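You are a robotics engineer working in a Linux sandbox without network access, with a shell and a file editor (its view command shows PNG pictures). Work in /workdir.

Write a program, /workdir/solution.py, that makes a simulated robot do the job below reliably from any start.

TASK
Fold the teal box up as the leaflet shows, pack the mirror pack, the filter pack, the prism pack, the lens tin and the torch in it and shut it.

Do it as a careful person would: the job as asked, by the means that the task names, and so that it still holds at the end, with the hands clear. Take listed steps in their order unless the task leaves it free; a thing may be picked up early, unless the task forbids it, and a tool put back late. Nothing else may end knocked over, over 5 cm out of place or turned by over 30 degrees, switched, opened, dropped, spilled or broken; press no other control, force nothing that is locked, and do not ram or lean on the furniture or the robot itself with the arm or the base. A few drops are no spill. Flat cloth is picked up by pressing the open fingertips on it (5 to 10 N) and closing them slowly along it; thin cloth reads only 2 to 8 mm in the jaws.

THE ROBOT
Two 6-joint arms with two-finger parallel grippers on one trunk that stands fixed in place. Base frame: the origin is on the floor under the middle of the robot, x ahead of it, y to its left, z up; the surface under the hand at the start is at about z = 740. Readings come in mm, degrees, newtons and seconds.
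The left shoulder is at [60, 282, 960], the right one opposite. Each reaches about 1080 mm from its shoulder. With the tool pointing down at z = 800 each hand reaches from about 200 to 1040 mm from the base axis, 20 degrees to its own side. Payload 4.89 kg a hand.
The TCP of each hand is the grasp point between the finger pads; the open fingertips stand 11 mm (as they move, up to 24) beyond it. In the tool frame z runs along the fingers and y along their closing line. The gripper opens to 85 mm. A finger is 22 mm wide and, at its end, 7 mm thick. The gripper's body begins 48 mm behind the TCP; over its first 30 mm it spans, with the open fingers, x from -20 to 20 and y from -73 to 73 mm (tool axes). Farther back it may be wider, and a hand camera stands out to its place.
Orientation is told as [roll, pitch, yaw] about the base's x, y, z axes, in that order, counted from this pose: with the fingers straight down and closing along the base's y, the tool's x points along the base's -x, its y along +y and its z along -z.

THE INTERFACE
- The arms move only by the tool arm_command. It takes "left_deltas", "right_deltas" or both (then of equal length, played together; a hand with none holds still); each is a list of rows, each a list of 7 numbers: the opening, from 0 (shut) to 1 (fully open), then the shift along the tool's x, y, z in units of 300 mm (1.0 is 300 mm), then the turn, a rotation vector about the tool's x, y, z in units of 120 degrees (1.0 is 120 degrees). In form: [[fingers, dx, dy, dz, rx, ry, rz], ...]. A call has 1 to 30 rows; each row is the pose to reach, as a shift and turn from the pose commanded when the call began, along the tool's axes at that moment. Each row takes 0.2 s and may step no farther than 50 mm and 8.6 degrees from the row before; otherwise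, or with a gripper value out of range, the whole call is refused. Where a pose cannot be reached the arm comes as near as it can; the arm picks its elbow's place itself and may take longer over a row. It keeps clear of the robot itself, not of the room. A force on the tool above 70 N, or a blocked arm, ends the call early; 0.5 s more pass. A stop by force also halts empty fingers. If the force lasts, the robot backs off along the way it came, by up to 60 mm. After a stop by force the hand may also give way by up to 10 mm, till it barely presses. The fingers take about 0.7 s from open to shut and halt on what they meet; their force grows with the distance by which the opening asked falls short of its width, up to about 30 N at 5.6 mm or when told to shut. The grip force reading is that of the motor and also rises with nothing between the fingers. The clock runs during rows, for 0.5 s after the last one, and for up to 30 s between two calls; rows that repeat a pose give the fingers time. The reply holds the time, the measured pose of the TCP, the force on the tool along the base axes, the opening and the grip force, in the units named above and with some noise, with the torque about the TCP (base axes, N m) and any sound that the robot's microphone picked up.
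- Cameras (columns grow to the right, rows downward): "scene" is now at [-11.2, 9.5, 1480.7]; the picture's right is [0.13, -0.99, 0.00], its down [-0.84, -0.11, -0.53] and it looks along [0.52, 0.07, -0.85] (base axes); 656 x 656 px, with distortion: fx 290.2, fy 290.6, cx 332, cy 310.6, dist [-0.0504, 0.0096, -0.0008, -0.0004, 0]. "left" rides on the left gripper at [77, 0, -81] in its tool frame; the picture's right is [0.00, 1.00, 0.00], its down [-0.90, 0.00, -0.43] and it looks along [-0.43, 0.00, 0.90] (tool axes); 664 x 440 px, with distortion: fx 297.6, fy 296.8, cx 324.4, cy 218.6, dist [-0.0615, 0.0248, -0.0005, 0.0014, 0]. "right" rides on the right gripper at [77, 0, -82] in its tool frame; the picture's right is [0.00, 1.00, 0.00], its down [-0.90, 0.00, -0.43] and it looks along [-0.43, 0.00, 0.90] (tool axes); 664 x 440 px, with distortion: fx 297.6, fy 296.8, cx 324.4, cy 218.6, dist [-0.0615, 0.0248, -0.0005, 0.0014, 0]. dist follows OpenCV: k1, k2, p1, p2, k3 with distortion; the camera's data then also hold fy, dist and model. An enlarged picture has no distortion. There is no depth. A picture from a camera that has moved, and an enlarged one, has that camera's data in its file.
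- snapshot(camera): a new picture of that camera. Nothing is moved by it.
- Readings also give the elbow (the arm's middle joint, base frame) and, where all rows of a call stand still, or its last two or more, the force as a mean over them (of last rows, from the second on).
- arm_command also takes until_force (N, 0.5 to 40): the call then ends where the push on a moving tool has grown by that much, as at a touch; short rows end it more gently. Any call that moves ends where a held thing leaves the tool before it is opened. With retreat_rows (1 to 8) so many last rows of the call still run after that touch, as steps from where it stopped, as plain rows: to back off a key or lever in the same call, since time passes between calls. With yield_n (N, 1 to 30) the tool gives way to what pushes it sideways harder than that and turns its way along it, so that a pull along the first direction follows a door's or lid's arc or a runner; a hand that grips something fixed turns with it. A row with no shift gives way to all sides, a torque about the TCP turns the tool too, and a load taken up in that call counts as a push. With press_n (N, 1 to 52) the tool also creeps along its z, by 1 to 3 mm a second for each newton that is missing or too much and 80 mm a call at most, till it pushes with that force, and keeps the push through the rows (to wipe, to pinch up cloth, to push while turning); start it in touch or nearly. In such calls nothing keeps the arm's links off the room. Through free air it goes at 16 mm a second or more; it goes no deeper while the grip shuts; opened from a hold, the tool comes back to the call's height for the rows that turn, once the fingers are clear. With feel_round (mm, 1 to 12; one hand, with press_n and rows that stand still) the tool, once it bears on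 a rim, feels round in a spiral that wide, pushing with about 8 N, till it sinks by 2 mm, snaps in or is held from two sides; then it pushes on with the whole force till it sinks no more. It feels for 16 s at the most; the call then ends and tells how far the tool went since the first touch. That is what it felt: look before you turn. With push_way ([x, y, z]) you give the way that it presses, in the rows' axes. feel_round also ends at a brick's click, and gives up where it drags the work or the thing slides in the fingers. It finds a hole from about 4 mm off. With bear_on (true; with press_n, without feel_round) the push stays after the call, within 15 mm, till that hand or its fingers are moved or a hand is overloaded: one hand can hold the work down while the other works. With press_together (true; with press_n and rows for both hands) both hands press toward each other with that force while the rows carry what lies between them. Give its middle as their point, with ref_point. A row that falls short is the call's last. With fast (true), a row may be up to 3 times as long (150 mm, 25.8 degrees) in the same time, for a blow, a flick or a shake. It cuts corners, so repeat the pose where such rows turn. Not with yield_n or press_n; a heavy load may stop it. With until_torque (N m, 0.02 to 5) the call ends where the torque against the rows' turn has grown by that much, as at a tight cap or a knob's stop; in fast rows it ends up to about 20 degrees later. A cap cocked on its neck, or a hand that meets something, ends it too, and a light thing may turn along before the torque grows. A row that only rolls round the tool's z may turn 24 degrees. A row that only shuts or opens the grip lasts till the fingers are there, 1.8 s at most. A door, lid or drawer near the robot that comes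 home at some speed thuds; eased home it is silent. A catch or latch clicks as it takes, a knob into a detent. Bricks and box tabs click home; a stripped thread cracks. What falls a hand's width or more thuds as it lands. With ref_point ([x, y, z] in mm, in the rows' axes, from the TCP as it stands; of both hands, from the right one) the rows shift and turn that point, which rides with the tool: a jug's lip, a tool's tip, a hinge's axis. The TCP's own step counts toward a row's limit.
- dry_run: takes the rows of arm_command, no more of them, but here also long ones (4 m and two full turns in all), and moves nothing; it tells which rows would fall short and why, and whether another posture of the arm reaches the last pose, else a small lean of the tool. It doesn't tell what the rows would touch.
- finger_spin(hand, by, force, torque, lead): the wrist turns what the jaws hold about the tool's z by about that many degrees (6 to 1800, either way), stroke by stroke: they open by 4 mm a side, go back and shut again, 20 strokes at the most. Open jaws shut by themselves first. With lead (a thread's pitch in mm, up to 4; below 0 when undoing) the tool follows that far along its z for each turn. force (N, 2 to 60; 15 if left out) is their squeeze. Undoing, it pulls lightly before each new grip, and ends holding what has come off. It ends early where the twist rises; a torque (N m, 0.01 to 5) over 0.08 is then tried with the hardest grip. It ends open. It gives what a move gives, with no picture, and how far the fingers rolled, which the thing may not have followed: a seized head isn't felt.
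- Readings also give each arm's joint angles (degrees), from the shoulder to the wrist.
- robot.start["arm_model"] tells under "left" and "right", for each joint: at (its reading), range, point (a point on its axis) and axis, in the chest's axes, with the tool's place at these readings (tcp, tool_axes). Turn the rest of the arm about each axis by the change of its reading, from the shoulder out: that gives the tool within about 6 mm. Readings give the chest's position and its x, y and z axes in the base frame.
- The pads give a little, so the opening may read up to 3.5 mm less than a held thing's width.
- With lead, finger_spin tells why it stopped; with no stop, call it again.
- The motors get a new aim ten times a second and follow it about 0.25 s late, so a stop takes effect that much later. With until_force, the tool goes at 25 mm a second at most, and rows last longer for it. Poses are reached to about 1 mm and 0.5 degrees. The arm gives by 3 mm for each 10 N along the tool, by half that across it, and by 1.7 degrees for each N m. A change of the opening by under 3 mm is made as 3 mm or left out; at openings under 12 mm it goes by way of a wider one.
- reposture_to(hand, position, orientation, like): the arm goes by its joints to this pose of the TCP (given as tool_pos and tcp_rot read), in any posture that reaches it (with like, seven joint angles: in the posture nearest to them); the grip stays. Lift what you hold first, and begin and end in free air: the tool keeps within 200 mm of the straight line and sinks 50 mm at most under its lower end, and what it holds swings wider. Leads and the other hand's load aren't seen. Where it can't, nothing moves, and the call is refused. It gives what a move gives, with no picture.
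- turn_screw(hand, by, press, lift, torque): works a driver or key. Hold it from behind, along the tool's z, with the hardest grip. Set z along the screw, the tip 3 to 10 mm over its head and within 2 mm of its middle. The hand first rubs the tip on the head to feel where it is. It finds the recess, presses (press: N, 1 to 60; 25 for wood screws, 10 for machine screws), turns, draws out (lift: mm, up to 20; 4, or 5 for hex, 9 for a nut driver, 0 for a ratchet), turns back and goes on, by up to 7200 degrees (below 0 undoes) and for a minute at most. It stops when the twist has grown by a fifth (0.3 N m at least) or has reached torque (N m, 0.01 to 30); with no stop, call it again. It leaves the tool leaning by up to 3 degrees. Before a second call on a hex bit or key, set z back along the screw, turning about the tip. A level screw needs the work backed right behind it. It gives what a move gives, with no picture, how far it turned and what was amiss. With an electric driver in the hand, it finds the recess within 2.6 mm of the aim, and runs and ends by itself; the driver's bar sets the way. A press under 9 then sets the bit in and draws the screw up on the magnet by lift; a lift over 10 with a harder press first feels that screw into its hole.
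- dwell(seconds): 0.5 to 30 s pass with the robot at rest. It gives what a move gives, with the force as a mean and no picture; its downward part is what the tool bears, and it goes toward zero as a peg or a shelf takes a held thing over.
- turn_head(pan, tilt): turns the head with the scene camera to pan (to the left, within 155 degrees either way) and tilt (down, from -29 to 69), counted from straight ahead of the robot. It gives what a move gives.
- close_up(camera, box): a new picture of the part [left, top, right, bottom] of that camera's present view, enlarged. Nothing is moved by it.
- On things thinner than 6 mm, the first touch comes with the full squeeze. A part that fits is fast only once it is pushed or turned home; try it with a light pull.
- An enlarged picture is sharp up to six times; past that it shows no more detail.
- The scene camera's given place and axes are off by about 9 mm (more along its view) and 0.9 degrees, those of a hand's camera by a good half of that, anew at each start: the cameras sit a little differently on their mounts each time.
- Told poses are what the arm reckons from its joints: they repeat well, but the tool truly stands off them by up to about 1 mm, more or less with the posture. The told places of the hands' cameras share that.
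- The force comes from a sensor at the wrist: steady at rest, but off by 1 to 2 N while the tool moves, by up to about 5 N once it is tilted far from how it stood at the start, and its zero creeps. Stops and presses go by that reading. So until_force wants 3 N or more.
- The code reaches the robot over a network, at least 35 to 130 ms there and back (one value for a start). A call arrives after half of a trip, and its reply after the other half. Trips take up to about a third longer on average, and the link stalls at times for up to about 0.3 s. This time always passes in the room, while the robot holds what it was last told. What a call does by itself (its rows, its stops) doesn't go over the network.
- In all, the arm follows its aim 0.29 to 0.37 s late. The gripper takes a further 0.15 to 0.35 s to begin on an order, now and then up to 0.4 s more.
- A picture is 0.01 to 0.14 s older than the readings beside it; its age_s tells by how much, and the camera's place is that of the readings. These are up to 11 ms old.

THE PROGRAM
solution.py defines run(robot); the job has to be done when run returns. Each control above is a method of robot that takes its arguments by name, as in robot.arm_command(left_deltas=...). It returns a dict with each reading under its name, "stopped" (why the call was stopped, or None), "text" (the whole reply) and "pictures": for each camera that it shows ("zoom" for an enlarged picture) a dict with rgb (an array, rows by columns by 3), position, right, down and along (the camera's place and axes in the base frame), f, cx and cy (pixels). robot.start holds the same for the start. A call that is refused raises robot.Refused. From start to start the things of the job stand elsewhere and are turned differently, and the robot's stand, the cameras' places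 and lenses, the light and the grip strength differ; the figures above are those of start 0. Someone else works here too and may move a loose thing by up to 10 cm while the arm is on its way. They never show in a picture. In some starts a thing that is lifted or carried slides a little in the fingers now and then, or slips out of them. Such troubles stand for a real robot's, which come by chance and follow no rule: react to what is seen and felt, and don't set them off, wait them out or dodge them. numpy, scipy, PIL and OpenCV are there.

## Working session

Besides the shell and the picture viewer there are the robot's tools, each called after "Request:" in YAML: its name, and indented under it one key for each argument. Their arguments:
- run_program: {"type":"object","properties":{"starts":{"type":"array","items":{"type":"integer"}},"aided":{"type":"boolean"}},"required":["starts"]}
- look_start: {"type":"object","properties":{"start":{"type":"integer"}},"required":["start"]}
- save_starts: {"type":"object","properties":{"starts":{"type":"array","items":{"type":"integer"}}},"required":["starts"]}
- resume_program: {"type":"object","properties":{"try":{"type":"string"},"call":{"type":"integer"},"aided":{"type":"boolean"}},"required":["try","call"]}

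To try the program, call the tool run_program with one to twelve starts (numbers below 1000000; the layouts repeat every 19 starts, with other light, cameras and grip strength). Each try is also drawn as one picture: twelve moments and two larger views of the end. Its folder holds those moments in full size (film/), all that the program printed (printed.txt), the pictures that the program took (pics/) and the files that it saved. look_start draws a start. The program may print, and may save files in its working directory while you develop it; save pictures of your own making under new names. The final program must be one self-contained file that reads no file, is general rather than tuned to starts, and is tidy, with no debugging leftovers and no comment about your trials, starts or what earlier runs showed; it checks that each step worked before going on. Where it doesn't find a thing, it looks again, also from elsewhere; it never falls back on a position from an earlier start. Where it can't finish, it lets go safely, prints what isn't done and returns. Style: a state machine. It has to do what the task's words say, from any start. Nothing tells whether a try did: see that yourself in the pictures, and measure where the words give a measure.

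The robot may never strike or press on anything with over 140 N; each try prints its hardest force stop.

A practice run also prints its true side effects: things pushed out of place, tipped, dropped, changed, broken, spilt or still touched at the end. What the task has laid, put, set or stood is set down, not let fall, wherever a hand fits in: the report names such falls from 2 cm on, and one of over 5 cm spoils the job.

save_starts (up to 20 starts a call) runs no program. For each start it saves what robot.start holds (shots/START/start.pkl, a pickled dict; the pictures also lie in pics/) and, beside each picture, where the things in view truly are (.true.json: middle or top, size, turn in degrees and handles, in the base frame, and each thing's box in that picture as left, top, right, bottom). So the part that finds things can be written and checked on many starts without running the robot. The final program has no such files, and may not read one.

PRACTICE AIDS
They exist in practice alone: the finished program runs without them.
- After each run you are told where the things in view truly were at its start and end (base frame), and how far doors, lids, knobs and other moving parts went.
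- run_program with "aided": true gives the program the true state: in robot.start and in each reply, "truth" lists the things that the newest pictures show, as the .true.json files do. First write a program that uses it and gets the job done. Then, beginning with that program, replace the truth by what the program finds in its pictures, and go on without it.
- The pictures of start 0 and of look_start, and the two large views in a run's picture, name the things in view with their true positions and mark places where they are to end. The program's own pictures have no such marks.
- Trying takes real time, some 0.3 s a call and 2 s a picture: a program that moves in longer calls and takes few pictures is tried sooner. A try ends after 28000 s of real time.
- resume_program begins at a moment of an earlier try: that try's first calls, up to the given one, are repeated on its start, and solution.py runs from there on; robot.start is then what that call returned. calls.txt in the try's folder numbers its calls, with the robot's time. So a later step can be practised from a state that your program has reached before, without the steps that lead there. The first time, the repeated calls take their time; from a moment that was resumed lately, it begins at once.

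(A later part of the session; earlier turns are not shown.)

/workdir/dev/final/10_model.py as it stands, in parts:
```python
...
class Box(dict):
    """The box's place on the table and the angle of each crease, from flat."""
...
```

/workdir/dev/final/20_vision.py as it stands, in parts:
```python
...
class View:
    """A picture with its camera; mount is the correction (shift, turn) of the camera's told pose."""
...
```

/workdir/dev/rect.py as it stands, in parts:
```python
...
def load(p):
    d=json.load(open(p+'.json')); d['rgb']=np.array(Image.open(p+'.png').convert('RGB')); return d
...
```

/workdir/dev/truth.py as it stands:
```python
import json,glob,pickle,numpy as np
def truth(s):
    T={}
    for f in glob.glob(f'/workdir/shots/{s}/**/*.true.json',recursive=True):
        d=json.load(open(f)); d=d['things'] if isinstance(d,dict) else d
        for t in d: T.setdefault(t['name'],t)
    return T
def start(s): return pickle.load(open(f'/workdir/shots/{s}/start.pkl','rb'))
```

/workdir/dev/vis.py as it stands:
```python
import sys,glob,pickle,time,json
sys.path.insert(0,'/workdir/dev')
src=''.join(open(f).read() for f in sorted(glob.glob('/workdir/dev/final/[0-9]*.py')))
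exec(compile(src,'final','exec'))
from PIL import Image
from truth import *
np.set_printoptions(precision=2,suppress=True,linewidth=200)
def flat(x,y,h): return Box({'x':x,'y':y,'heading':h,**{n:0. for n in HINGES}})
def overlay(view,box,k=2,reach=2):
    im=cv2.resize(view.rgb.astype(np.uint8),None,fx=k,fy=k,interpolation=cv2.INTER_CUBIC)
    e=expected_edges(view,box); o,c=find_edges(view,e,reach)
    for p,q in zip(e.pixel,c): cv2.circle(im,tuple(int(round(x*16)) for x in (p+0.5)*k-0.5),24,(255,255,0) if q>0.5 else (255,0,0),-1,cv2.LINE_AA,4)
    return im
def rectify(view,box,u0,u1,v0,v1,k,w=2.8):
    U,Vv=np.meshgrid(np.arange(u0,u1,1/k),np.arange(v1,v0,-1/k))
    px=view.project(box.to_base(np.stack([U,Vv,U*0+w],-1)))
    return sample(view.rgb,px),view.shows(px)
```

```bash
cd /workdir && awk '/#280 /,/#345 /' runs/041_start7/log.txt | cut -c1-260
```

```text
    #280 674s L 36.6,0.4,291.6 F 0.7,-0.8,0.7 g85 | lid=27 lw=70
  INSPECT #281 674s cpu0.2 x=440.8(-0.2) y=293.0(+0.0) heading=1.0(-0.0) bw=40.3(+0.1) lid=27.1(-0.3) lw=70.2(-0.1) agree 62.0,81.7  
== fold_wing  #281 674s
    #282 678s L 139.5,60.7,291.2 F 0.1,-0.1,0.2 g85 | bw=40 lid=27 rw=0
    #283 680s R -28.3,-30.1,67.3 F 0.7,0.4,0.6 g0 | 
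    #284 685s R -27.9,-29.9,7.5 F 0.8,-0.3,1.5 g0 |  !! stopped in row 17 (right hand): the force on the tool changed by as much as was asked; the commanded pose now lies on the row's li
    #285 686s R -28.2,-30.1,6.8 F -4.5,-6.8,32.2 g0 | 
  CONFIRM #286 686s cpu0.0 x=441.0(+0.0) y=292.9(-0.1) heading=1.0(+0.0) agree 59.5  
    #287 691s L 180.2,-105.9,283.3 F -0.8,0.9,0.7 g50 | r -28.1,-29.6,6.7 F -4.8,-6.0,36.2 g0 | bw=40
    #288 694s L 190.9,-139.1,183.0 F 0.0,0.9,-0.2 g50 | r -28.0,-29.3,6.7 F -4.0,-5.7,36.3 g0 | rw=0
    #289 695s L 184.6,-125.9,168.5 F 0.2,1.1,0.2 g50 | r -27.9,-29.3,6.7 F -4.0,-5.6,36.2 g0 | rw=0
    #290 697s L 174.7,-103.7,143.8 F -0.7,0.2,0.8 g50 | r -27.7,-29.1,6.9 F -3.8,-5.1,35.8 g0 | rw=0
    #291 699s L 174.9,-103.0,143.7 F 0.1,0.5,0.9 g3 | r -27.6,-29.0,6.9 F -3.1,-4.3,35.8 g0 | lid=27 rw=-0
    #292 704s L 158.5,-68.1,151.4 F 0.0,-3.2,1.6 g3 | r -27.3,-29.1,6.9 F -2.7,-4.2,35.6 g0 | lid=27 rw=127
    #293 707s r -27.2,-28.8,6.9 F -2.3,-3.9,35.7 g0 | lid=27 rw=127
    #294 710s L 155.3,-88.2,152.8 F 1.5,1.7,3.5 g3 | r -27.1,-28.6,6.8 F -2.2,-3.1,35.6 g0 | lid=27 rw=70
    #295 711s L 154.8,-88.4,152.1 F -0.8,1.2,2.2 g30 | r -27.0,-28.5,6.8 F -1.5,-3.3,35.7 g0 | lid=27 rw=70
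    #296 712s L 134.8,-105.1,222.4 F -0.3,0.8,0.8 g30 | r -26.9,-28.5,6.8 F -0.8,-2.7,35.0 g0 | rw=70
    #297 714s R -28.0,-29.7,91.4 F 0.5,-0.5,-1.0 g0 | rw=70
    #298 715s R -28.6,-29.8,104.2 F 1.1,-0.4,-0.8 g0 | rw=70 !! right hand out of reach, approached as far as the arm can: row 2 (row 2: the arm would meet the other arm; short by 12.0 mm and 0.
  OVERRIDDEN a pose is out of reach
  INSPECT #298 715s cpu0.0 x=442.0(+0.0) y=294.0(+0.0) heading=1.0(+0.0) bw=40.2(+0.0) lid=27.0(+0.0) rw=69.8(+0.0) agree   
== fold_flap  #298 715s
    #299 717s L 133.8,-106.4,279.7 F -0.8,1.0,0.5 g30 | flap=1
    #300 721s L 139.7,60.8,290.6 F -0.7,-0.4,0.5 g85 | flap=1
    #301 722s R -29.6,-30.9,129.6 F 1.4,0.1,-0.5 g0 | flap=1
    #302 724s R -28.1,-30.6,67.4 F 0.8,-0.5,-0.1 g0 | flap=1
    #303 728s R -28.0,-30.5,7.1 F 1.3,-0.5,1.1 g0 | flap=1 !! stopped in row 17 (right hand): the force on the tool changed by as much as was asked; the commanded pose now lies on the row's li
    #304 729s R -28.4,-30.5,6.6 F -3.8,-6.6,32.2 g0 | flap=1
  CONFIRM #305 729s cpu0.0 x=441.0(-1.0) y=294.3(-0.7) heading=1.1(+0.1) agree 58.6  
    #306 732s L 218.6,52.6,254.1 F 1.2,-0.7,0.2 g50 | r -27.3,-30.7,6.6 F -5.1,-6.9,36.6 g0 | flap=1
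    #307 733s L 213.2,41.4,238.7 F 1.0,-1.3,-0.9 g50 | r -27.3,-30.6,6.6 F -4.1,-6.6,36.0 g0 | flap=1
    #308 735s L 202.8,20.9,212.6 F 1.0,-1.2,-1.0 g50 | r -27.1,-30.4,6.6 F -4.1,-6.0,36.0 g0 | flap=1
    #309 737s L 202.8,21.2,211.8 F -0.1,0.4,-1.2 g3 | r -27.0,-30.3,6.6 F -3.5,-5.7,36.0 g0 | lid=26 flap=1
    #310 741s L 252.8,21.5,134.8 F -1.9,-1.1,1.3 g3 | r -26.5,-30.0,6.7 F -2.7,-5.0,35.7 g0 | lid=15 flap=124
    #311 752s r -25.9,-29.7,6.7 F -0.9,-3.6,35.7 g0 | lid=15 flap=124
    #312 754s L 207.6,21.6,192.7 F 0.8,1.6,0.9 g3 | r -25.9,-29.6,6.7 F -0.8,-4.0,35.3 g0 | lid=25 flap=74
    #313 755s L 207.8,21.3,192.7 F -0.6,-0.8,0.6 g30 | r -25.9,-29.5,6.7 F -0.8,-3.3,35.5 g0 | lid=25 flap=74
    #314 756s L 166.6,63.4,238.8 F -1.4,-1.4,0.6 g30 | r -25.9,-29.4,6.7 F -0.5,-3.0,35.1 g0 | flap=74
    #315 758s R -27.0,-31.0,92.2 F 1.2,0.2,-0.7 g0 | flap=74
    #316 760s R -27.3,-31.1,129.8 F 1.1,-0.4,-0.9 g0 | lid=25 flap=74
    #317 762s R -8.2,-353.6,190.2 F 0.9,0.6,1.3 g85 | bw=34 lid=25 flap=74
    #318 764s L 166.1,63.6,281.1 F -0.2,-1.2,0.0 g30 | bw=34 lid=25 flap=74
    #319 766s L 65.5,25.2,280.0 F 0.9,0.4,0.2 g85 | bw=34 lid=25 flap=74
    #321 771s L 37.1,0.0,279.7 F 0.4,-0.5,0.7 g85 | lid=25 flap=74
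  INSPECT #322 771s cpu0.3 x=442.1(-0.9) y=295.5(+0.5) heading=1.3(+0.3) bw=35.5(+1.2) lid=22.9(-2.1) flap=73.4(-0.2) agree 66.8,83.5  
== pack_good  #322 771s
    #323 773s R -10.2,-354.9,280.1 F 0.2,0.3,-0.1 g85 | 
    #324 775s R -51.2,-403.7,279.9 F 0.2,-0.0,1.5 g85 | 
  GOOD mirror pack pic325 reach 280: ('482.9,-99.3,744.0', np.float64(87.7)) truth ([482.0, -100.0, 753.0], -93.0)
    #326 779s R 31.8,-395.3,39.0 F 0.5,-0.1,0.9 g56 | 
  GOOD mirror pack pic327 reach 25: ('482.0,-99.7,744.0', np.float64(88.4)) truth ([482.0, -100.0, 753.0], -93.0)
    #328 781s R 31.7,-395.3,8.5 F 0.6,0.1,1.2 g56 | 
    #329 783s R 31.7,-395.3,8.8 F 0.6,0.1,1.2 g40 | 
    #330 785s R 31.4,-395.6,40.4 F 0.8,0.2,0.0 g40 | 
    #331 788s R 51.4,-134.0,40.0 F 0.3,-0.1,0.2 g40 | 
    #332 790s R 51.4,-134.5,68.8 F 0.4,-0.3,0.3 g40 | 
  CONFIRM #334 790s cpu0.0 x=443.1(+0.1) y=296.8(+1.8) heading=1.3(+0.3) agree 79.2  
  GOOD mirror pack pic333 reach 15: ('495.8,163.1,804.8', np.float64(2.2)) truth ([496.0, 162.0, 813.0], -179.0)
    #335 791s R 51.1,-120.5,69.0 F 0.3,-0.3,0.4 g40 |  !! right hand out of reach, approached as far as the arm can: row 1 (row 1: the arm would meet the other arm; short by 9.0 mm and 0.0
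pack_good: a pose is out of reach
    #336 792s L 35.1,-2.6,325.3 F 0.6,0.3,0.6 g85 | 
    #337 794s R 50.8,-120.3,114.4 F 0.1,0.1,-0.4 g40 | 
    #338 796s R 50.7,-120.2,129.5 F 0.6,-0.9,-0.2 g40 | 
    #339 798s R -10.7,-356.9,189.5 F 0.6,-0.5,0.9 g85 |  !! heard: thud
    #340 801s L 64.5,24.8,267.5 F 0.4,0.7,0.9 g85 | 
    #342 805s L 38.2,-0.1,267.0 F 0.5,1.2,-0.2 g85 | 
  INSPECT #343 805s cpu0.3 x=442.3(-0.7) y=295.5(+0.5) heading=1.3(+0.3) agree 65.8,83.1  
== pack_good  #343 805s
    #344 807s R -10.0,-355.7,279.8 F 0.4,-0.2,0.3 g85 | 
    #345 809s R -50.8,-405.1,279.7 F 1.2,-0.2,0.8 g85 | 
```

```bash
cd /workdir && grep -v "^    #" runs/041_start7/log.txt | cut -c1-220 | head -48; cat dev/mock.py; sed -n 1,80p dev/ik.py
```

```text
== find_blank  #0 0s
  FIND_BLANK #16 27s cpu1.0 x=420.0(+0.0) y=222.1(+0.1) heading=43.1(+0.1) agree 98.9,98.6,96.7,91.3,96.1  
  mounts {'left': '0.9,2.8,-3.0,0.5,0.4,-0.1', 'right': '-1.3,3.0,2.0,0.2,0.4,-0.5'}
== raise_first_side  #16 27s
  CONFIRM #24 45s cpu0.0 x=420.0(+0.0) y=222.1(+0.1) heading=43.1(+0.1) agree 84.9  
  INSPECT #45 96s cpu0.2 x=419.8(-0.2) y=222.9(-0.1) heading=43.3(+0.3) rs=87.0(+0.3) rfe=-12.9(-0.2) rbe=-13.3(-0.6) agree 97.5,97.4  
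== slide_box (array([515., 288.]),) #45 96s
  CONFIRM #47 99s cpu0.0 x=419.5(-0.5) y=223.3(+0.3) heading=43.3(+0.3) agree 89.7  
  INSPECT #59 122s cpu0.2 x=514.5(-0.5) y=287.4(+0.4) heading=0.3(+0.3) agree 97.2,96.7  
== raise_second_side  #59 122s
  CONFIRM #64 134s cpu0.0 x=515.0(-0.0) y=287.2(+0.2) heading=0.4(+0.4) agree 86.5  
  INSPECT #85 187s cpu0.2 x=515.6(-0.4) y=287.3(+0.3) heading=0.5(+0.5) ls=87.2(+0.0) lfe=-13.4(-0.3) lbe=-14.3(-1.2) agree 87.8,94.5  
== fold_ears  #85 187s
  CONFIRM #90 199s cpu0.0 x=516.1(+0.1) y=287.4(+0.4) heading=0.5(+0.5) agree 86.2  
  INSPECT #112 265s cpu0.2 x=516.3(+0.3) y=287.7(+0.7) heading=0.4(+0.4) rs=84.0(+0.1) rfe=80.2(-0.5) rbe=86.9(+0.2) agree 85.4,92.6  
== fold_ears  #112 265s
  CONFIRM #117 278s cpu0.0 x=517.4(+1.4) y=287.5(-0.5) heading=0.5(+0.5) agree 84.0  
  INSPECT #139 348s cpu0.2 x=516.9(-0.1) y=288.1(+0.1) heading=0.5(+0.5) ls=86.0(+0.1) lfe=80.4(-0.5) lbe=85.8(+0.3) agree 88.0,89.3  
== raise_front_wall  #139 348s
  CONFIRM #144 362s cpu0.0 x=518.0(+1.0) y=289.4(+1.4) heading=0.6(+0.6) agree 92.3  
  INSPECT #166 417s cpu0.2 x=518.8(-0.2) y=288.2(+0.2) heading=0.7(-0.3) fw=52.1(+0.1) wt=31.1(+0.2) iw=16.2(-0.2) lfe=82.0(-0.6) rfe=82.9(+0.3) agree 83.5,75.0  
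== roll_front_wall  #166 417s
  CONFIRM #171 430s cpu0.0 x=519.3(+0.3) y=289.2(+1.2) heading=0.9(-0.1) agree 69.9  
  INSPECT #198 479s cpu0.2 x=519.6(-0.4) y=288.6(-0.4) heading=0.7(+0.7) fw=88.7(-0.7) wt=89.2(+0.2) iw=90.0(-0.2) ls=88.9(-0.7) lfe=81.3(-8.3) rs=89.2(-0.0) rfe=81.3(-8.3) agree 63.8,89.4 OFF lfe,rfe 
== slide_box ((440.0, 290.0),) #198 479s
  CONFIRM #200 481s cpu0.0 x=520.9(+0.9) y=288.7(-0.3) heading=0.9(+0.9) agree 72.8  
  INSPECT #212 504s cpu0.2 x=438.7(-0.3) y=290.1(+0.1) heading=0.0(+0.0) agree 64.0,87.5  
== lift_lid  #212 504s
  CONFIRM #217 516s cpu0.1 x=438.4(-0.6) y=289.8(-0.2) heading=0.0(+0.0) agree 99.2  
  INSPECT #237 566s cpu0.2 x=438.9(-0.1) y=291.3(+0.3) heading=0.3(+0.3) bw=1.1(+1.1) lid=22.7(-1.2) flap=0.7(-0.7) agree 60.5,85.8  
== raise_back_wall  #237 566s
  CONFIRM #242 579s cpu0.0 x=439.4(+0.4) y=290.7(-0.3) heading=0.4(+0.4) agree 78.5  
  INSPECT #259 624s cpu0.2 x=439.7(-0.3) y=292.3(+0.3) heading=0.7(+0.7) bw=40.5(-0.2) lid=27.5(+0.2) lw=0.8(+0.3) agree 64.3,82.4  
== fold_wing  #259 624s
  CONFIRM #264 636s cpu0.0 x=439.8(-0.2) y=291.9(-0.1) heading=0.7(+0.7) agree 74.0  
  INSPECT #281 674s cpu0.2 x=440.8(-0.2) y=293.0(+0.0) heading=1.0(-0.0) bw=40.3(+0.1) lid=27.1(-0.3) lw=70.2(-0.1) agree 62.0,81.7  
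== fold_wing  #281 674s
  CONFIRM #286 686s cpu0.0 x=441.0(+0.0) y=292.9(-0.1) heading=1.0(+0.0) agree 59.5  
  OVERRIDDEN a pose is out of reach
  INSPECT #298 715s cpu0.0 x=442.0(+0.0) y=294.0(+0.0) heading=1.0(+0.0) bw=40.2(+0.0) lid=27.0(+0.0) rw=69.8(+0.0) agree   
== fold_flap  #298 715s
  CONFIRM #305 729s cpu0.0 x=441.0(-1.0) y=294.3(-0.7) heading=1.1(+0.1) agree 58.6  
  INSPECT #322 771s cpu0.3 x=442.1(-0.9) y=295.5(+0.5) heading=1.3(+0.3) bw=35.5(+1.2) lid=22.9(-2.1) flap=73.4(-0.2) agree 66.8,83.5  
== pack_good  #322 771s
  GOOD mirror pack pic325 reach 280: ('482.9,-99.3,744.0', np.float64(87.7)) truth ([482.0, -100.0, 753.0], -93.0)
  GOOD mirror pack pic327 reach 25: ('482.0,-99.7,744.0', np.float64(88.4)) truth ([482.0, -100.0, 753.0], -93.0)
  CONFIRM #334 790s cpu0.0 x=443.1(+0.1) y=296.8(+1.8) heading=1.3(+0.3) agree 79.2  
  GOOD mirror pack pic333 reach 15: ('495.8,163.1,804.8', np.float64(2.2)) truth ([496.0, 162.0, 813.0], -179.0)
"""kinematic smoke test: vision stubbed, rows checked for limits and IK"""
exec(open('/workdir/dev/vis.py').read())
Rot=Rotation; V=vec; exec(open('/workdir/dev/ik.py').read())
import inspect as _i
class Refused(Exception): pass
class Mock:
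    Refused=Refused
    def __init__(s,st):
        s.start=st; s.r={k:v for k,v in st.items() if k!='pictures'}; s.t=0; s.calls=0; s.bad=set()
        s.P={h:(np.array(st[h+'_tool_pos'],float),Rotation.from_euler('xyz',st[h+'_tcp_rot'],degrees=True).as_matrix()@DOWN) for h in HANDS}; s.touch=None; s.width=3
    def where(s): return next((f.function for f in _i.stack()[::-1] if 'self' in f.frame.f_locals and isinstance(f.frame.f_locals['self'],Job)),'?')
    def check(s,h,p,R):
        k=ik(h,p+R[:,2]*TIP,R)
        if k is None: return 'near'
        q=k['q']
        if k['D']>815: return f'far'
        for v,(lo,hi),n in zip(q[1:],((-95,112),(2,161),(-66,273),(-170,170),(-172,172)),'24567'):
            if not lo<=v<=hi: return 'q'+n
    def arm_command(s,dry=False,**kw):
        stop=None; bad=None
        for h in HANDS:
            rows=kw.get(h+'_deltas')
            if not rows: continue
            assert 1<=len(rows)<=30; p0,R0=s.P[h]; pp,Rp=p0,R0
            for r in rows:
                assert 0<=r[0]<=1,r
                p,R=p0+R0@vec(*r[1:4])*300,R0@rotation(vec(*r[4:])*120)
                assert dry or (np.linalg.norm(p-pp)<=50 and np.linalg.norm(rotation_vector(Rp.T@R))<=8.6),(np.linalg.norm(p-pp),s.where())
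                pp,Rp=p,R; e=s.check(h,p,R)
                if e: bad=e
                if e and not dry and (h,e,s.where()) not in s.bad: s.bad.add((h,e,s.where())); print('  IK',h,e,s.where(),p.round())
            if dry: continue
            if 'until_force' in kw:
                f=_i.stack()[2].function; back={'hold_down':6,'pry_up':5,'set_down':7}.get(f)
                if back: p=p+Z*back; stop='the force changed by as much as was asked'
            s.P[h]=p,R; s.r[h+'_tool_pos']=list(p); s.r[h+'_tcp_rot']=list(Rotation.from_matrix(R@DOWN).as_euler('xyz',degrees=True)); s.r[h+'_opening']=max(r[0]*85,s.width if h=='right' and s.width>3 or h=='left' else 0)
        if dry: return {'text':'short' if bad else 'ok'}
        s.t+=0.2*len(rows or kw.get('left_deltas'))+0.6; s.calls+=1
        return {**s.r,'stopped':stop,'text':'heard: click, click'}
    def dry_run(s,**kw): return s.arm_command(dry=True,**kw)
    def dwell(s,seconds): s.t+=seconds; return {**s.r,'stopped':None,'text':''}
for n in map(int,sys.argv[1:]):
    TT=truth(n); T=TT['teal box']; m=Mock(start(n)); sv=View('scene',m.start['pictures']['scene']); true=flat(*T['centre'][:2],wrap(T['yaw']+90))
    Job.view=lambda job,c:sv
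    search_place=lambda v,b,r,s:(true if job0[0].box is None or not job0[0].table_views else b,1); fit=lambda v,b,*a,**k:b; agreement=lambda *a:np.ones(3); measure=lambda v,b,e:b.changed(e)
    job0=[]; _init=globals().get('_init') or Job.__init__
    def init(j,r): _init(j,r); job0.append(j); j.n=0
    Job.__init__=init
    def find_good(view,good,near,reach,level=0):
        name=[k for k in GOODS if GOODS[k] is good][0]; m.width=good.width
        if level: job0[0].n+=1; return None
        return Sighting(vec(*TT[name]['centre'][:2],744),TT[name]['yaw'] if good.colour else None)
    Job.goods_inside=lambda j,v:{k:0 for k in list(GOODS)[:j.n]}
    _rs=globals().get('_rs') or Job.raise_side
    def rs(j,hand,side,crease,hold):
        if j.box['left side']+j.box['right side']==0: print('  first',hand,side,crease.point[0])
        _rs(j,hand,side,crease,hold)
    Job.raise_side=rs
    print('start',n,round(true['heading'])); run(m); print('  t',round(m.t),'calls',m.calls)
def ik(h,tip,R):
    """joint angles of the usual posture, wrist centre and elbow; None if out of reach"""
    sg=1 if h=='left' else -1; z=R[:,2]; W=tip-z*(242+TIP); d=W-V(60,420*sg,960); r=np.hypot(d[0],d[1])
    if r<140: return None
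    pan=np.arctan2(d[1],d[0])+sg*np.arcsin(133/r); f=V(np.cos(pan),np.sin(pan),0); n=V(-f[1],f[0],0)
    a=np.cross(z,n); a/=np.linalg.norm(a); w=d-100*a; x,y=w@f,w[2]; D=np.hypot(x,y)
    c=(D*D-425**2-392**2)/(2*425*392)
    q4=np.degrees(np.arccos(np.clip(c,-1,1)))
    q2=np.degrees(np.arctan2(x,y)-np.arctan2(392*np.sin(np.radians(q4)),425+392*np.clip(c,-1,1)))
    A=np.degrees(np.arctan2(a@f,a[2])); q5=(q2+q4+90-A+76)%360-76
    q6=90+sg*np.degrees(np.arcsin(np.clip(z@n,-1,1)))
    q7=np.degrees(np.arctan2(np.cross(a,-R[:,0])@-z,a@-R[:,0]))*sg
    return dict(q=np.array([-sg*np.degrees(pan),q2,q4,q5,q6,q7]),D=D,W=W,r=r)
```

```bash
cd /workdir && awk '/== raise_front_wall/{c++} c>=1 && c<=5' runs/041_start0/log.txt | cut -c1-200 | grep -v "out of reach" | sed -e 's/ !! stopped in row.*/ !!stop/' -e 's/lfe=.*rfe=[0-9]*//' | awk '/== roll/{exit} {print}' | grep -E "R -(19|2|1[0-9][0-9])|==|INSP" | cut -c1-150
```

```text
== raise_front_wall  #138 351s
    #140 358s R -212.8,0.0,116.9 F 0.1,-0.4,-0.4 g85 | fw=0 wt=0 iw=-0 lfe=80
    #144 365s l 34.7,30.0,6.7 F -6.5,-1.8,31.3 g0 | R -214.1,-1.0,-1.0 F -0.3,-0.1,-0.3 g85 | fw=0 wt=0 iw=-0 lfe=80
    #145 367s l 34.7,30.1,6.7 F -6.4,-1.1,31.2 g0 | R -214.4,-0.8,-13.0 F 0.7,-0.3,0.7 g85 | fw=0 wt=0 iw=-0 lfe=80 !!stop
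    #146 368s l 34.8,30.1,6.7 F -6.1,-1.5,31.4 g0 | R -216.0,-1.0,-12.6 F 0.3,-0.1,-0.5 g85 | fw=0 wt=0 iw=-0 lfe=80
    #147 370s l 34.9,30.1,6.7 F -5.7,-1.4,30.9 g0 | R -208.9,-0.6,-13.1 F -1.8,0.8,1.0 g85 | fw=-0 wt=0 iw=-0 
    #148 371s l 35.2,30.2,6.7 F -5.3,-1.0,30.5 g0 | R -208.3,-0.7,-12.9 F -5.6,-0.2,-0.4 g85 | fw=0 wt=0 iw=-0 
    #149 373s l 35.6,30.4,6.7 F -4.4,-0.8,30.5 g0 | R -207.6,-2.1,-10.1 F -5.0,-0.2,-1.0 g85 | fw=2 wt=1 iw=1 
    #150 376s l 35.8,30.4,6.7 F -4.0,-1.0,30.4 g0 | R -207.4,-1.3,-9.4 F -3.1,1.2,-1.3 g85 | fw=2 wt=1 iw=1 
    #151 378s l 36.1,30.5,6.7 F -3.7,-0.8,30.3 g0 | R -204.4,-1.7,-12.9 F -2.3,-0.5,-0.7 g85 | fw=2 wt=1 iw=1 
    #152 383s l 36.2,30.5,6.7 F -3.4,-0.5,30.0 g0 | R -159.7,-0.5,60.6 F -0.5,-0.3,-1.0 g85 | fw=1 wt=1 iw=1 
    #153 385s l 36.2,30.6,6.7 F -3.4,-0.4,30.7 g0 | R -104.1,-1.2,74.8 F -0.2,0.0,-1.0 g85 | fw=1 wt=1 iw=1 
    #156 404s l 36.5,30.6,6.9 F -2.3,-0.1,30.1 g0 | R -168.2,-0.7,106.0 F 0.5,0.4,-0.9 g85 | fw=1 wt=1 iw=1 lfe=80
    #158 407s R -167.6,-0.4,109.6 F 0.2,0.2,-1.2 g85 | fw=1 wt=1 iw=1 
    #159 408s R -167.7,-0.2,129.3 F 0.3,-0.2,-0.9 g85 | fw=1 wt=1 iw=1 
  INSPECT #165 419s cpu0.2 x=518.5(-1.5) y=288.6(+0.6) heading=0.4(+0.4) fw=1.9(+1.2) wt=-0.4(-1.5) iw=0.6(-0.2) .9(+1.9) agree 83.1,85.9  
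== raise_front_wall  #165 419s
    #167 427s R -212.4,0.1,116.3 F 0.2,0.1,-0.8 g85 | fw=1 wt=1 iw=1 lfe=80
    #171 434s l 34.9,29.8,6.9 F -6.1,-1.9,30.2 g0 | R -214.7,-0.6,-1.1 F 0.1,-0.3,-0.4 g85 | fw=1 wt=1 iw=1 lfe=80
    #172 436s l 35.0,29.8,6.9 F -6.0,-1.4,30.7 g0 | R -215.0,-0.8,-12.9 F 0.4,-0.0,0.2 g85 | fw=1 wt=1 iw=1 lfe=80 !!stop
    #173 437s l 35.1,29.8,6.9 F -6.1,-1.4,30.3 g0 | R -216.1,-1.0,-12.5 F 0.2,0.1,-1.0 g85 | fw=1 wt=1 iw=1 lfe=80
    #174 438s l 35.1,29.9,6.9 F -5.7,-1.5,30.1 g0 | R -209.1,-0.4,-13.0 F -0.6,0.6,0.5 g85 | fw=1 wt=1 iw=1 
    #175 440s l 35.2,29.9,6.9 F -5.2,-1.2,30.1 g0 | R -208.1,-0.6,-13.1 F -3.7,0.6,1.1 g85 | fw=1 wt=1 iw=1 
    #176 442s l 35.6,30.1,6.6 F -4.5,-1.2,29.9 g0 | R -207.5,-2.2,-9.9 F -4.2,0.0,-1.2 g85 | fw=4 wt=2 iw=1 
    #177 444s l 35.8,30.2,6.6 F -3.3,-1.5,29.9 g0 | R -207.6,-1.5,-10.2 F -3.3,1.1,0.3 g85 | fw=3 wt=2 iw=1 
    #178 446s l 35.9,30.1,6.6 F -3.2,-1.5,29.9 g0 | R -204.5,-1.2,-13.0 F -4.3,-0.8,1.3 g85 | fw=3 wt=2 iw=1 
    #179 451s l 36.0,30.2,6.6 F -3.0,-1.3,29.4 g0 | R -160.2,-0.4,59.8 F 0.1,-0.2,-0.4 g85 | fw=0 wt=1 iw=1 
    #180 454s l 36.1,30.2,6.6 F -2.8,-1.1,30.2 g0 | R -104.7,-0.9,74.3 F 0.0,0.3,-0.4 g85 | fw=0 wt=1 iw=1 
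    #183 472s l 36.4,30.5,6.6 F -2.1,-0.7,29.6 g0 | R -168.3,-0.2,106.3 F 0.1,-0.1,-0.8 g85 | fw=0 wt=1 iw=1 lfe=80
    #185 475s R -167.8,-0.0,108.6 F 0.5,-0.1,-1.3 g85 | fw=0 wt=1 iw=1 
    #186 477s R -167.8,-0.0,128.4 F 0.3,-0.3,-1.0 g85 | fw=0 wt=1 iw=1 
  INSPECT #192 488s cpu0.2 x=519.3(-1.7) y=289.2(+0.2) heading=0.5(+0.5) fw=1.1(+0.8) wt=-0.4(-1.6) iw=1.2(-0.1) .5(+2.6) agree 83.2,86.5  
== raise_front_wall  #192 488s
    #194 495s R -212.6,0.3,116.1 F 0.2,-0.0,-0.8 g85 | fw=0 wt=1 iw=1 lfe=80
    #198 502s l 34.5,29.7,6.7 F -6.9,-1.8,31.6 g0 | R -215.8,0.0,-1.1 F 0.3,-0.4,-0.6 g85 | fw=0 wt=1 iw=1 lfe=80
    #199 504s l 34.6,29.8,6.7 F -6.9,-1.5,31.2 g0 | R -215.4,-0.6,-12.8 F 0.3,0.1,-0.2 g85 | fw=0 wt=1 iw=1 lfe=80 !!stop
    #200 506s l 34.7,29.8,6.7 F -6.6,-1.5,31.2 g0 | R -217.1,0.1,-13.1 F 0.9,1.2,1.2 g85 | fw=0 wt=1 iw=1 lfe=80
    #201 508s l 34.8,29.8,6.7 F -6.3,-1.5,31.0 g0 | R -209.6,0.2,-13.1 F -1.9,0.2,1.9 g85 | fw=0 wt=1 iw=1 
    #202 509s l 34.8,29.9,6.7 F -5.8,-1.5,30.7 g0 | R -209.3,0.2,-13.1 F -3.4,0.5,2.1 g85 | fw=0 wt=1 iw=1 
    #203 511s l 35.0,29.9,6.7 F -5.4,-1.2,30.8 g0 | R -208.3,-1.2,-10.6 F -2.3,-0.7,1.4 g85 | fw=3 wt=1 iw=1 
    #204 514s l 35.3,29.7,6.9 F -4.9,-1.3,30.6 g0 | R -207.9,-0.6,-10.6 F -3.0,-0.1,1.6 g85 | fw=3 wt=1 iw=1 
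    #205 516s l 35.4,29.7,6.9 F -4.6,-1.2,30.2 g0 | R -205.1,-0.4,-13.3 F -2.1,-0.8,1.8 g85 | fw=1 wt=1 iw=1 
    #206 521s l 35.5,29.7,6.9 F -4.4,-1.3,31.0 g0 | R -160.5,-0.5,59.1 F 0.4,-0.3,-0.7 g85 | fw=1 wt=1 iw=1 
    #207 523s l 35.6,29.8,6.9 F -4.6,-0.8,30.5 g0 | R -104.8,-0.1,72.6 F -0.4,0.2,-1.0 g85 | fw=1 wt=1 iw=1 
    #210 542s l 36.1,30.0,6.7 F -3.3,-0.6,30.0 g0 | R -168.1,0.7,105.4 F 0.1,-0.5,-1.3 g85 | fw=1 wt=1 iw=1 lfe=80
    #212 546s R -167.6,0.5,108.6 F 0.3,-0.5,-1.0 g85 | fw=1 wt=1 iw=1 
    #213 547s R -167.7,0.5,128.6 F 0.2,-0.4,-1.1 g85 | fw=1 wt=1 iw=1 
  INSPECT #219 558s cpu0.2 x=520.9(-1.1) y=289.7(+0.7) heading=0.5(-0.5) fw=0.8(-0.1) wt=0.2(-1.1) iw=2.2(+1.0) .1(+2.2) agree 82.8,90.0  
== raise_front_wall  #219 558s
    #221 566s R -212.8,0.8,116.0 F 0.1,-0.2,-0.4 g85 | fw=1 wt=1 iw=1 lfe=80
    #225 573s l 34.5,30.7,7.1 F -6.3,-1.6,31.3 g0 | R -215.6,-0.1,-1.0 F 0.1,-0.3,-0.5 g85 | fw=1 wt=1 iw=1 lfe=80
    #226 574s l 34.5,30.7,7.1 F -6.6,-1.5,31.1 g0 | R -216.3,0.5,-13.0 F 0.5,-0.1,0.0 g85 | fw=1 wt=1 iw=1 lfe=80 !!stop
    #227 576s l 34.6,30.7,7.1 F -6.3,-1.3,31.0 g0 | R -217.4,0.6,-12.8 F 0.3,-0.8,1.3 g85 | fw=1 wt=1 iw=1 lfe=80
    #228 577s l 34.7,30.7,7.1 F -6.1,-1.2,31.0 g0 | R -210.3,0.3,-12.5 F -1.1,0.2,2.4 g85 | fw=1 wt=1 iw=1 
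    #229 578s l 34.7,30.8,7.1 F -5.9,-1.3,30.9 g0 | R -208.8,0.4,-12.7 F -3.0,0.2,1.9 g85 | fw=1 wt=1 iw=1 
    #230 580s l 34.8,30.8,7.1 F -5.5,-1.5,30.9 g0 | R -208.1,-0.8,-10.0 F -2.6,-0.2,-1.0 g85 | fw=4 wt=2 iw=1 
    #231 583s l 34.9,30.8,6.9 F -5.3,-1.1,30.7 g0 | R -208.2,-0.4,-9.9 F -2.0,0.5,-1.0 g85 | fw=3 wt=2 iw=1 
    #232 585s l 35.0,30.8,6.9 F -4.5,-1.1,30.4 g0 | R -205.0,0.2,-12.9 F -3.4,-1.1,0.0 g85 | fw=3 wt=2 iw=1 
    #233 590s l 35.2,30.9,6.9 F -4.6,-0.8,30.8 g0 | R -161.0,0.0,59.9 F -0.1,-0.3,-0.9 g85 | fw=1 wt=1 iw=1 
    #234 593s l 35.3,30.9,6.9 F -4.2,-0.9,30.1 g0 | R -104.9,-0.0,73.4 F -0.5,0.1,-0.2 g85 | fw=1 wt=1 iw=1 
    #237 611s l 35.8,31.2,6.8 F -3.5,-0.5,29.9 g0 | R -168.1,0.4,105.9 F -0.2,-0.1,-1.1 g85 | fw=1 wt=1 iw=1 lfe=80
    #239 614s R -167.9,0.8,109.1 F -0.1,-0.1,-1.0 g85 | fw=1 wt=1 iw=1 
    #240 616s R -167.4,0.7,128.7 F -0.2,-0.1,-1.2 g85 | fw=1 wt=1 iw=1 
  INSPECT #246 627s cpu0.2 x=522.2(-0.8) y=290.0(+1.0) heading=0.6(-0.4) fw=1.5(+0.8) wt=-0.6(-1.9) iw=1.8(+0.5) .6(+1.8) agree 82.6,86.2  
== raise_front_wall  #246 627s
    #248 634s R -212.6,-0.3,116.3 F -0.2,0.0,-0.2 g85 | fw=1 wt=1 iw=1 lfe=80
    #252 641s l 35.6,30.3,7.0 F -6.5,-1.9,31.7 g0 | R -213.9,-0.7,-1.4 F 0.1,0.1,-0.1 g85 | fw=1 wt=1 iw=1 lfe=80
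    #253 643s l 35.7,30.3,7.0 F -6.4,-1.4,31.1 g0 | R -214.5,-0.7,-13.3 F 0.1,-0.3,-0.2 g85 | fw=1 wt=1 iw=1 lfe=80 !!stop
    #254 645s l 35.7,30.4,7.0 F -6.2,-1.6,30.9 g0 | R -215.0,-0.2,-12.9 F -0.8,0.0,1.6 g85 | fw=1 wt=1 iw=1 lfe=80
    #255 647s l 35.9,30.4,7.0 F -5.8,-1.1,30.9 g0 | R -208.6,-0.1,-13.0 F -3.9,0.8,2.8 g85 | fw=1 wt=1 iw=1 
    #256 648s l 36.0,30.5,7.0 F -5.1,-1.3,30.6 g0 | R -208.1,-0.1,-12.9 F -5.9,0.2,2.7 g85 | fw=1 wt=1 iw=1 
    #257 650s l 36.3,30.3,6.6 F -4.8,-1.3,30.4 g0 | R -207.2,-1.4,-10.3 F -4.2,-0.2,0.9 g85 | fw=4 wt=2 iw=1 
    #258 652s l 36.4,30.2,6.6 F -4.1,-1.2,30.5 g0 | R -207.0,-0.6,-10.6 F -2.3,1.4,0.6 g85 | fw=4 wt=2 iw=1 
    #259 655s l 36.5,30.3,6.6 F -3.9,-1.3,30.2 g0 | R -204.0,-0.6,-13.5 F -4.3,-1.3,2.1 g85 | fw=3 wt=2 iw=1 
    #260 660s l 36.8,30.4,6.6 F -3.3,-1.1,29.9 g0 | R -159.8,-0.1,61.1 F -3.2,0.3,0.4 g85 | fw=42 wt=13 iw=12 
    #261 662s l 36.9,30.8,6.8 F -2.9,-0.5,30.0 g0 | R -103.6,-0.2,74.6 F -1.8,-0.5,0.6 g85 | fw=83 wt=8 iw=7 
    #264 680s l 37.3,30.9,6.8 F -1.8,-0.6,30.2 g0 | R -167.4,-0.1,106.4 F 0.5,0.1,-0.6 g85 | fw=52 wt=31 iw=18 lfe=82
    #266 685s R -168.0,-0.2,109.7 F 0.3,0.2,-0.5 g85 | fw=52 wt=31 iw=18 
    #267 686s R -167.8,-0.3,129.5 F -0.1,0.0,-0.5 g85 | fw=52 wt=31 iw=18 
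  INSPECT #273 697s cpu0.2 x=523.8(-1.2) y=290.6(+0.6) heading=0.7(-0.3) fw=52.2(+0.2) wt=31.6(+0.9) iw=17.1(-0.4) .0(+1.6) agree 80.0,62.6  
```

```bash
cd /workdir && for s in 7; do awk '/== raise_front_wall/,/== roll/' runs/041_start$s/log.txt | sed -e 's/ !! stopped in row.*/ !!stop/' -e 's/lfe=.*rfe=[0-9]*//' | cut -c1-150; awk '/== lift_lid/,/== raise_back/' runs/041_start$s/log.txt | sed -e 's/ !! stopped in row.*/ !!stop/' | cut -c1-150;  awk '/== raise_first/,/== slide/' runs/041_start$s/log.txt | sed -e 's/ !! stopped in row.*/ !!stop/' | cut -c1-150; done
```

```text
== raise_front_wall  #139 348s
    #140 353s L 35.8,29.8,68.0 F 1.3,-0.9,0.2 g0 | fw=0 wt=0 
    #141 356s R -212.6,-1.2,116.7 F 0.6,-0.1,0.6 g85 | fw=0 wt=0 iw=-0 lfe=81
    #142 360s L 35.6,29.6,7.8 F 0.9,-1.9,1.0 g0 | fw=0 wt=0 iw=-0 lfe=81 !!stop
    #143 362s L 35.9,29.7,7.0 F -5.9,-3.6,30.4 g0 | fw=0 wt=0 iw=-0 lfe=81
  CONFIRM #144 362s cpu0.0 x=518.0(+1.0) y=289.4(+1.4) heading=0.6(+0.6) agree 92.3  
    #145 363s l 34.8,28.4,7.0 F -6.0,-4.1,30.9 g0 | R -213.9,-1.1,-1.2 F 0.5,0.3,0.8 g85 | fw=0 wt=0 iw=-0 
    #146 365s l 34.9,28.5,7.0 F -5.8,-3.6,30.7 g0 | R -214.0,-0.7,-12.9 F 0.0,0.1,1.6 g85 | fw=0 wt=0 iw=-0 lfe=81 !!stop
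    #147 366s l 34.9,28.5,7.0 F -5.9,-3.3,30.6 g0 | R -215.7,-0.5,-12.5 F 1.4,-1.3,3.3 g85 | fw=0 wt=0 iw=-0 lfe=81
    #148 368s l 35.2,28.5,7.0 F -4.5,-3.2,30.2 g0 | R -210.3,-0.6,-12.9 F -5.9,-1.1,4.2 g85 | fw=-0 wt=0 iw=-0 
    #149 369s l 35.4,28.6,7.0 F -3.9,-3.2,30.2 g0 | R -210.2,-0.4,-12.8 F -5.4,-1.1,4.1 g85 | fw=-0 wt=0 iw=-0 
    #150 370s l 35.5,28.7,7.0 F -4.1,-3.2,30.2 g0 | R -209.9,-1.5,-10.2 F -3.9,-0.4,0.5 g85 | fw=2 wt=1 iw=0 
    #151 373s l 35.7,28.7,7.0 F -3.7,-3.2,30.2 g0 | R -209.1,-1.1,-9.8 F -2.4,0.7,0.6 g85 | fw=2 wt=1 iw=1 
    #152 375s l 35.8,28.7,7.0 F -3.0,-2.7,30.2 g0 | R -206.3,-1.2,-12.8 F -4.2,-0.2,1.2 g85 | fw=2 wt=1 iw=1 
    #153 380s l 36.1,28.9,6.9 F -1.9,-2.8,29.8 g0 | R -160.5,-0.8,61.2 F -2.9,-0.7,2.3 g85 | fw=41 wt=15 iw=12 
    #154 383s l 36.2,28.9,6.9 F -1.9,-2.6,29.8 g0 | R -104.5,-0.7,75.2 F -1.1,-0.8,1.5 g85 | fw=83 wt=9 iw=6 
    #155 386s l 36.3,28.9,6.9 F -1.1,-2.7,29.2 g0 | R -59.7,0.5,41.1 F -3.7,-1.8,9.4 g86 | fw=92 wt=54 iw=34 
    #156 397s l 36.6,29.0,6.9 F -0.7,-1.1,28.9 g0 | r -59.5,0.3,40.7 F -2.1,-0.5,7.9 g85 | fw=91 wt=58 iw=32 
    #157 402s l 36.7,29.0,6.9 F -0.8,-0.9,30.2 g0 | R -168.1,-1.3,106.5 F 0.6,-0.5,0.3 g85 | fw=52 wt=31 iw=16 lfe=83
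    #158 404s L 34.6,28.5,98.0 F 0.8,-1.1,-0.7 g0 | fw=52 wt=31 iw=16 
    #159 405s R -166.9,-0.8,108.9 F 0.3,-0.2,0.2 g85 | fw=52 wt=31 iw=16 
    #160 407s R -166.9,-0.8,129.2 F 0.7,-0.1,0.6 g85 | fw=52 wt=31 iw=16 
    #161 410s R -78.2,-350.0,186.8 F 0.2,0.5,1.3 g85 | fw=52 wt=31 iw=16 lfe=83
    #162 412s L 33.8,28.9,240.1 F 1.0,-1.6,-0.5 g0 | wt=31 iw=16 lfe=83
    #163 414s L 115.9,24.3,240.3 F 1.2,-0.2,-0.2 g85 | iw=16
    #165 417s L 8.2,-0.3,240.4 F 0.5,0.1,0.6 g85 | wt=31 iw=16 
  INSPECT #166 417s cpu0.2 x=518.8(-0.2) y=288.2(+0.2) heading=0.7(-0.3) fw=52.1(+0.1) wt=31.1(+0.2) iw=16.2(-0.2) .9(+0.3) agree 83.5,75.0  
== roll_front_wall  #166 417s
== lift_lid  #212 504s
    #213 507s L 334.6,-0.4,157.8 F 0.9,0.4,-0.6 g85 | bw=0 lid=-0 flap=0
    #214 510s R -27.1,-29.4,66.8 F 0.6,0.1,0.5 g0 | 
    #215 514s R -26.9,-29.1,7.2 F 0.3,0.3,1.3 g0 | bw=0 !!stop
    #216 516s R -26.7,-29.0,6.8 F -5.2,-7.0,31.3 g0 | bw=0
  CONFIRM #217 516s cpu0.1 x=438.4(-0.6) y=289.8(-0.2) heading=0.0(+0.0) agree 99.2  
    #218 518s L 371.5,-0.3,0.8 F -0.4,-0.3,0.6 g85 | r -26.5,-28.7,6.9 F -5.7,-7.2,36.0 g0 | flap=0
    #219 519s L 372.1,-1.5,-12.8 F 0.9,0.1,1.0 g85 | r -26.3,-28.6,6.9 F -5.1,-6.6,35.3 g0 | flap=0 !!stop
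    #220 520s L 373.4,-0.4,-12.2 F -0.6,0.4,0.8 g85 | r -26.2,-28.6,6.9 F -5.2,-6.9,35.5 g0 | flap=0
    #221 522s L 367.1,-0.5,-12.5 F 5.7,0.1,0.1 g85 | r -26.3,-28.5,6.9 F -5.0,-6.7,35.6 g0 | flap=0
    #222 523s L 367.1,-0.5,-12.5 F 5.8,0.2,0.2 g85 | r -26.3,-28.5,6.9 F -5.0,-6.5,35.7 g0 | flap=0
    #223 525s L 366.8,0.4,-9.1 F 8.1,1.2,0.0 g85 | r -26.2,-28.5,6.9 F -5.5,-4.5,35.6 g0 | flap=0
    #224 528s L 367.2,-0.4,-9.2 F 5.8,-1.0,0.2 g85 | r -26.3,-28.4,6.9 F -5.7,-4.2,35.4 g0 | flap=0
    #225 530s L 364.3,-0.2,-11.9 F 8.6,0.1,-0.2 g85 | r -26.2,-28.3,6.9 F -5.5,-4.0,35.5 g0 | flap=0
    #226 536s L 263.5,-0.3,142.3 F 0.5,-0.7,0.5 g85 | r -26.3,-28.2,6.7 F -5.1,-4.3,35.6 g0 | lid=50 flap=4
    #227 537s L 251.3,-0.5,147.6 F 1.7,0.6,1.1 g85 | r -26.1,-28.1,6.7 F -5.1,-3.7,35.0 g0 | lid=54 flap=3
    #228 547s r -25.7,-27.8,6.7 F -4.0,-2.7,35.0 g0 | lid=54 flap=3
    #229 550s L 376.5,-1.2,136.9 F 0.3,0.5,1.2 g85 | r -25.7,-27.7,6.8 F -3.0,-2.5,35.0 g0 | flap=1
    #230 552s R -26.0,-29.2,91.4 F 0.8,-0.3,-0.9 g0 | flap=1
    #231 554s R -26.3,-29.2,130.0 F 0.7,-0.6,-0.7 g0 | flap=1
    #232 556s R 0.8,-349.8,190.8 F -0.2,-0.1,0.4 g85 | bw=-0 lid=24 flap=1
    #233 558s L 377.1,-0.9,239.0 F 0.7,-0.1,0.2 g85 | bw=-0 lid=24 flap=1
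    #234 562s L 121.6,25.6,238.7 F -0.2,-0.4,-0.3 g85 | bw=-0 lid=24 flap=1
    #236 566s L 37.1,0.2,238.5 F 0.4,0.5,-0.3 g85 | bw=-0
  INSPECT #237 566s cpu0.2 x=438.9(-0.1) y=291.3(+0.3) heading=0.3(+0.3) bw=1.1(+1.1) lid=22.7(-1.2) flap=0.7(-0.7) agree 60.5,85.8  
== raise_back_wall  #237 566s
== raise_first_side  #16 27s
    #17 29s L 259.5,233.6,189.9 F -0.7,-0.7,0.0 g85 | 
    #18 32s R -224.8,-269.1,189.5 F 0.4,-0.3,1.0 g85 | 
    #19 dry_run every row is in reach
    #20 36s L -0.9,30.1,66.7 F -0.5,0.2,1.3 g0 | rs=0 rbe=0
    #21 39s R 0.4,-152.5,116.4 F -0.1,-0.0,0.9 g85 | rs=0 rfe=-0 rbe=0
    #22 44s L 0.5,29.6,6.7 F 0.4,0.0,2.1 g0 | rs=0 rbe=0 !!stop
    #23 45s L 0.5,29.8,6.1 F -2.3,1.5,28.9 g0 | rs=0 rbe=0
  CONFIRM #24 45s cpu0.0 x=420.0(+0.0) y=222.1(+0.1) heading=43.1(+0.1) agree 84.9  
    #25 46s l 0.5,29.8,6.1 F -2.1,1.4,29.3 g0 | R -0.1,-153.0,-1.1 F 0.4,-0.3,0.6 g85 | rs=0 rfe=-0 rbe=0
    #26 48s l 0.5,29.8,6.1 F -2.3,1.6,29.6 g0 | R -0.5,-153.5,-13.3 F 0.2,-0.4,1.5 g85 | rs=0 rfe=-0 rbe=0 !!stop
    #27 49s l 0.5,29.8,6.1 F -2.4,1.5,29.8 g0 | R -0.1,-154.2,-12.8 F -1.0,-0.7,1.4 g85 | rs=0 rfe=-0 rbe=0
    #28 51s l 0.5,29.8,6.1 F -2.5,1.8,30.0 g0 | R -0.2,-149.0,-12.8 F 1.7,-7.2,0.6 g85 | rs=0 rfe=-0 rbe=0
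    #29 52s l 0.6,29.9,6.1 F -2.0,2.0,30.1 g0 | R 0.3,-148.2,-13.1 F -0.4,-11.0,2.3 g85 | rs=0 rfe=-0 rbe=0
    #30 54s l 0.6,29.9,6.1 F -2.1,2.3,30.4 g0 | R 1.0,-147.8,-10.6 F 1.7,-10.2,-0.4 g85 | rs=6 rfe=-0 rbe=0
    #31 57s l 0.7,30.2,6.1 F -1.9,2.8,29.8 g0 | R -0.8,-147.8,-10.6 F -5.7,-10.8,1.5 g85 | rs=6 rfe=-0 rbe=0
    #32 60s l 0.8,30.2,6.1 F -1.4,3.1,30.2 g0 | R -0.3,-144.3,-13.2 F -2.0,-11.0,0.5 g85 | rs=6 rfe=-0 rbe=0
    #33 63s l 0.6,30.2,6.1 F -1.2,3.4,30.2 g0 | R 0.6,-112.1,18.0 F -0.6,-6.7,4.9 g86 | rs=73 rfe=-0 rbe=0
    #34 66s l 0.6,30.3,6.1 F -1.0,3.5,29.8 g0 | R -0.0,-67.4,11.4 F -4.3,-12.0,10.2 g86 | rs=143 rfe=-18 rbe=-18
    #35 77s l 0.8,30.4,6.1 F -0.7,3.8,29.8 g0 | r -0.0,-65.9,10.1 F -1.7,-9.5,7.5 g86 | rs=146 rfe=-28 rbe=-28
    #36 80s l 0.8,30.4,6.1 F -1.0,3.6,30.2 g0 | R -0.4,-127.8,76.4 F 0.6,0.1,0.1 g85 | rs=87 rfe=-13 rbe=-13
    #37 82s L -0.1,29.9,100.5 F -0.5,0.3,0.0 g0 | rs=87 rfe=-13 rbe=-13
    #38 84s R 0.3,-127.8,109.9 F -0.8,-0.7,0.1 g85 | rs=87 rfe=-13 rbe=-13
    #39 85s R 0.3,-127.7,129.3 F -0.3,-0.5,0.2 g85 | rs=87 rfe=-13 rbe=-13
    #40 89s R -224.7,-269.2,189.8 F 0.8,0.4,0.2 g85 | rs=87 rfe=-13 rbe=-13
    #41 91s L -0.6,29.9,239.6 F -0.6,-0.1,0.6 g0 | rs=87 rfe=-13 rbe=-13
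    #42 93s L 79.3,25.0,239.5 F -0.5,-0.1,-0.2 g85 | rs=87 rfe=-13 rbe=-13
    #44 96s L -64.8,-0.7,239.6 F 0.9,-0.1,-0.2 g85 | rs=87 rfe=-13 rbe=-13
  INSPECT #45 96s cpu0.2 x=419.8(-0.2) y=222.9(-0.1) heading=43.3(+0.3) rs=87.0(+0.3) rfe=-12.9(-0.2) rbe=-13.3(-0.6) agree 97.5,97.4  
== slide_box (array([515., 288.]),) #45 96s
```

```bash
cd /workdir && cat > dev/rec.py <<'EOF'
exec(open('/workdir/dev/vis.py').read())
def records(run):
    d=glob.glob(f'/workdir/runs/{run}')[0]; return d,pickle.load(open(d+'/data.pkl','rb'))
def views_of(d,r):
    out=[]
    for cam,p in r['views']:
        f=f"{d}/pics/{p['n']:03d}_{cam}.png"
        out.append(View(cam,{**p,'rgb':np.array(Image.open(f).convert('RGB'))},r['mounts'].get(cam,np.zeros(6))))
    return out
def tile(ims,cols):
    h=max(i.shape[0] for i in ims); w=max(i.shape[1] for i in ims); rows=-(-len(ims)//cols)
    M=np.zeros((rows*h,cols*w,3),np.uint8)
    for k,i in enumerate(ims): M[k//cols*h:k//cols*h+i.shape[0],k%cols*w:k%cols*w+i.shape[1]]=i
    return M
if __name__=='__main__' and len(sys.argv)>2 and sys.argv[0].endswith('rec.py'):
    d,D=records(sys.argv[1]); ims=[]
    for r in D:
        if str(r['call']) in sys.argv[2:]:
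            ims+=[overlay(v,Box(r['after']),k=1.3) for v in views_of(d,r) if v.camera!='scene']
    Image.fromarray(tile(ims,2)).save('/tmp/m.png')
EOF
python3 dev/rec.py 041_start7 281 286 305
```

```text
Traceback (most recent call last):
  File "/workdir/dev/rec.py", line 19, in <module>
    ims+=[overlay(v,Box(r['after']),k=1.3) for v in views_of(d,r) if v.camera!='scene']
                                                    ~~~~~~~~^^^^^
  File "/workdir/dev/rec.py", line 8, in views_of
    out.append(View(cam,{**p,'rgb':np.array(Image.open(f).convert('RGB'))},r['mounts'].get(cam,np.zeros(6))))
                                            ~~~~~~~~~~^^^
FileNotFoundError: [Errno 2] No such file or directory: '/workdir/runs/041_start7/pics/281_left.png'
```

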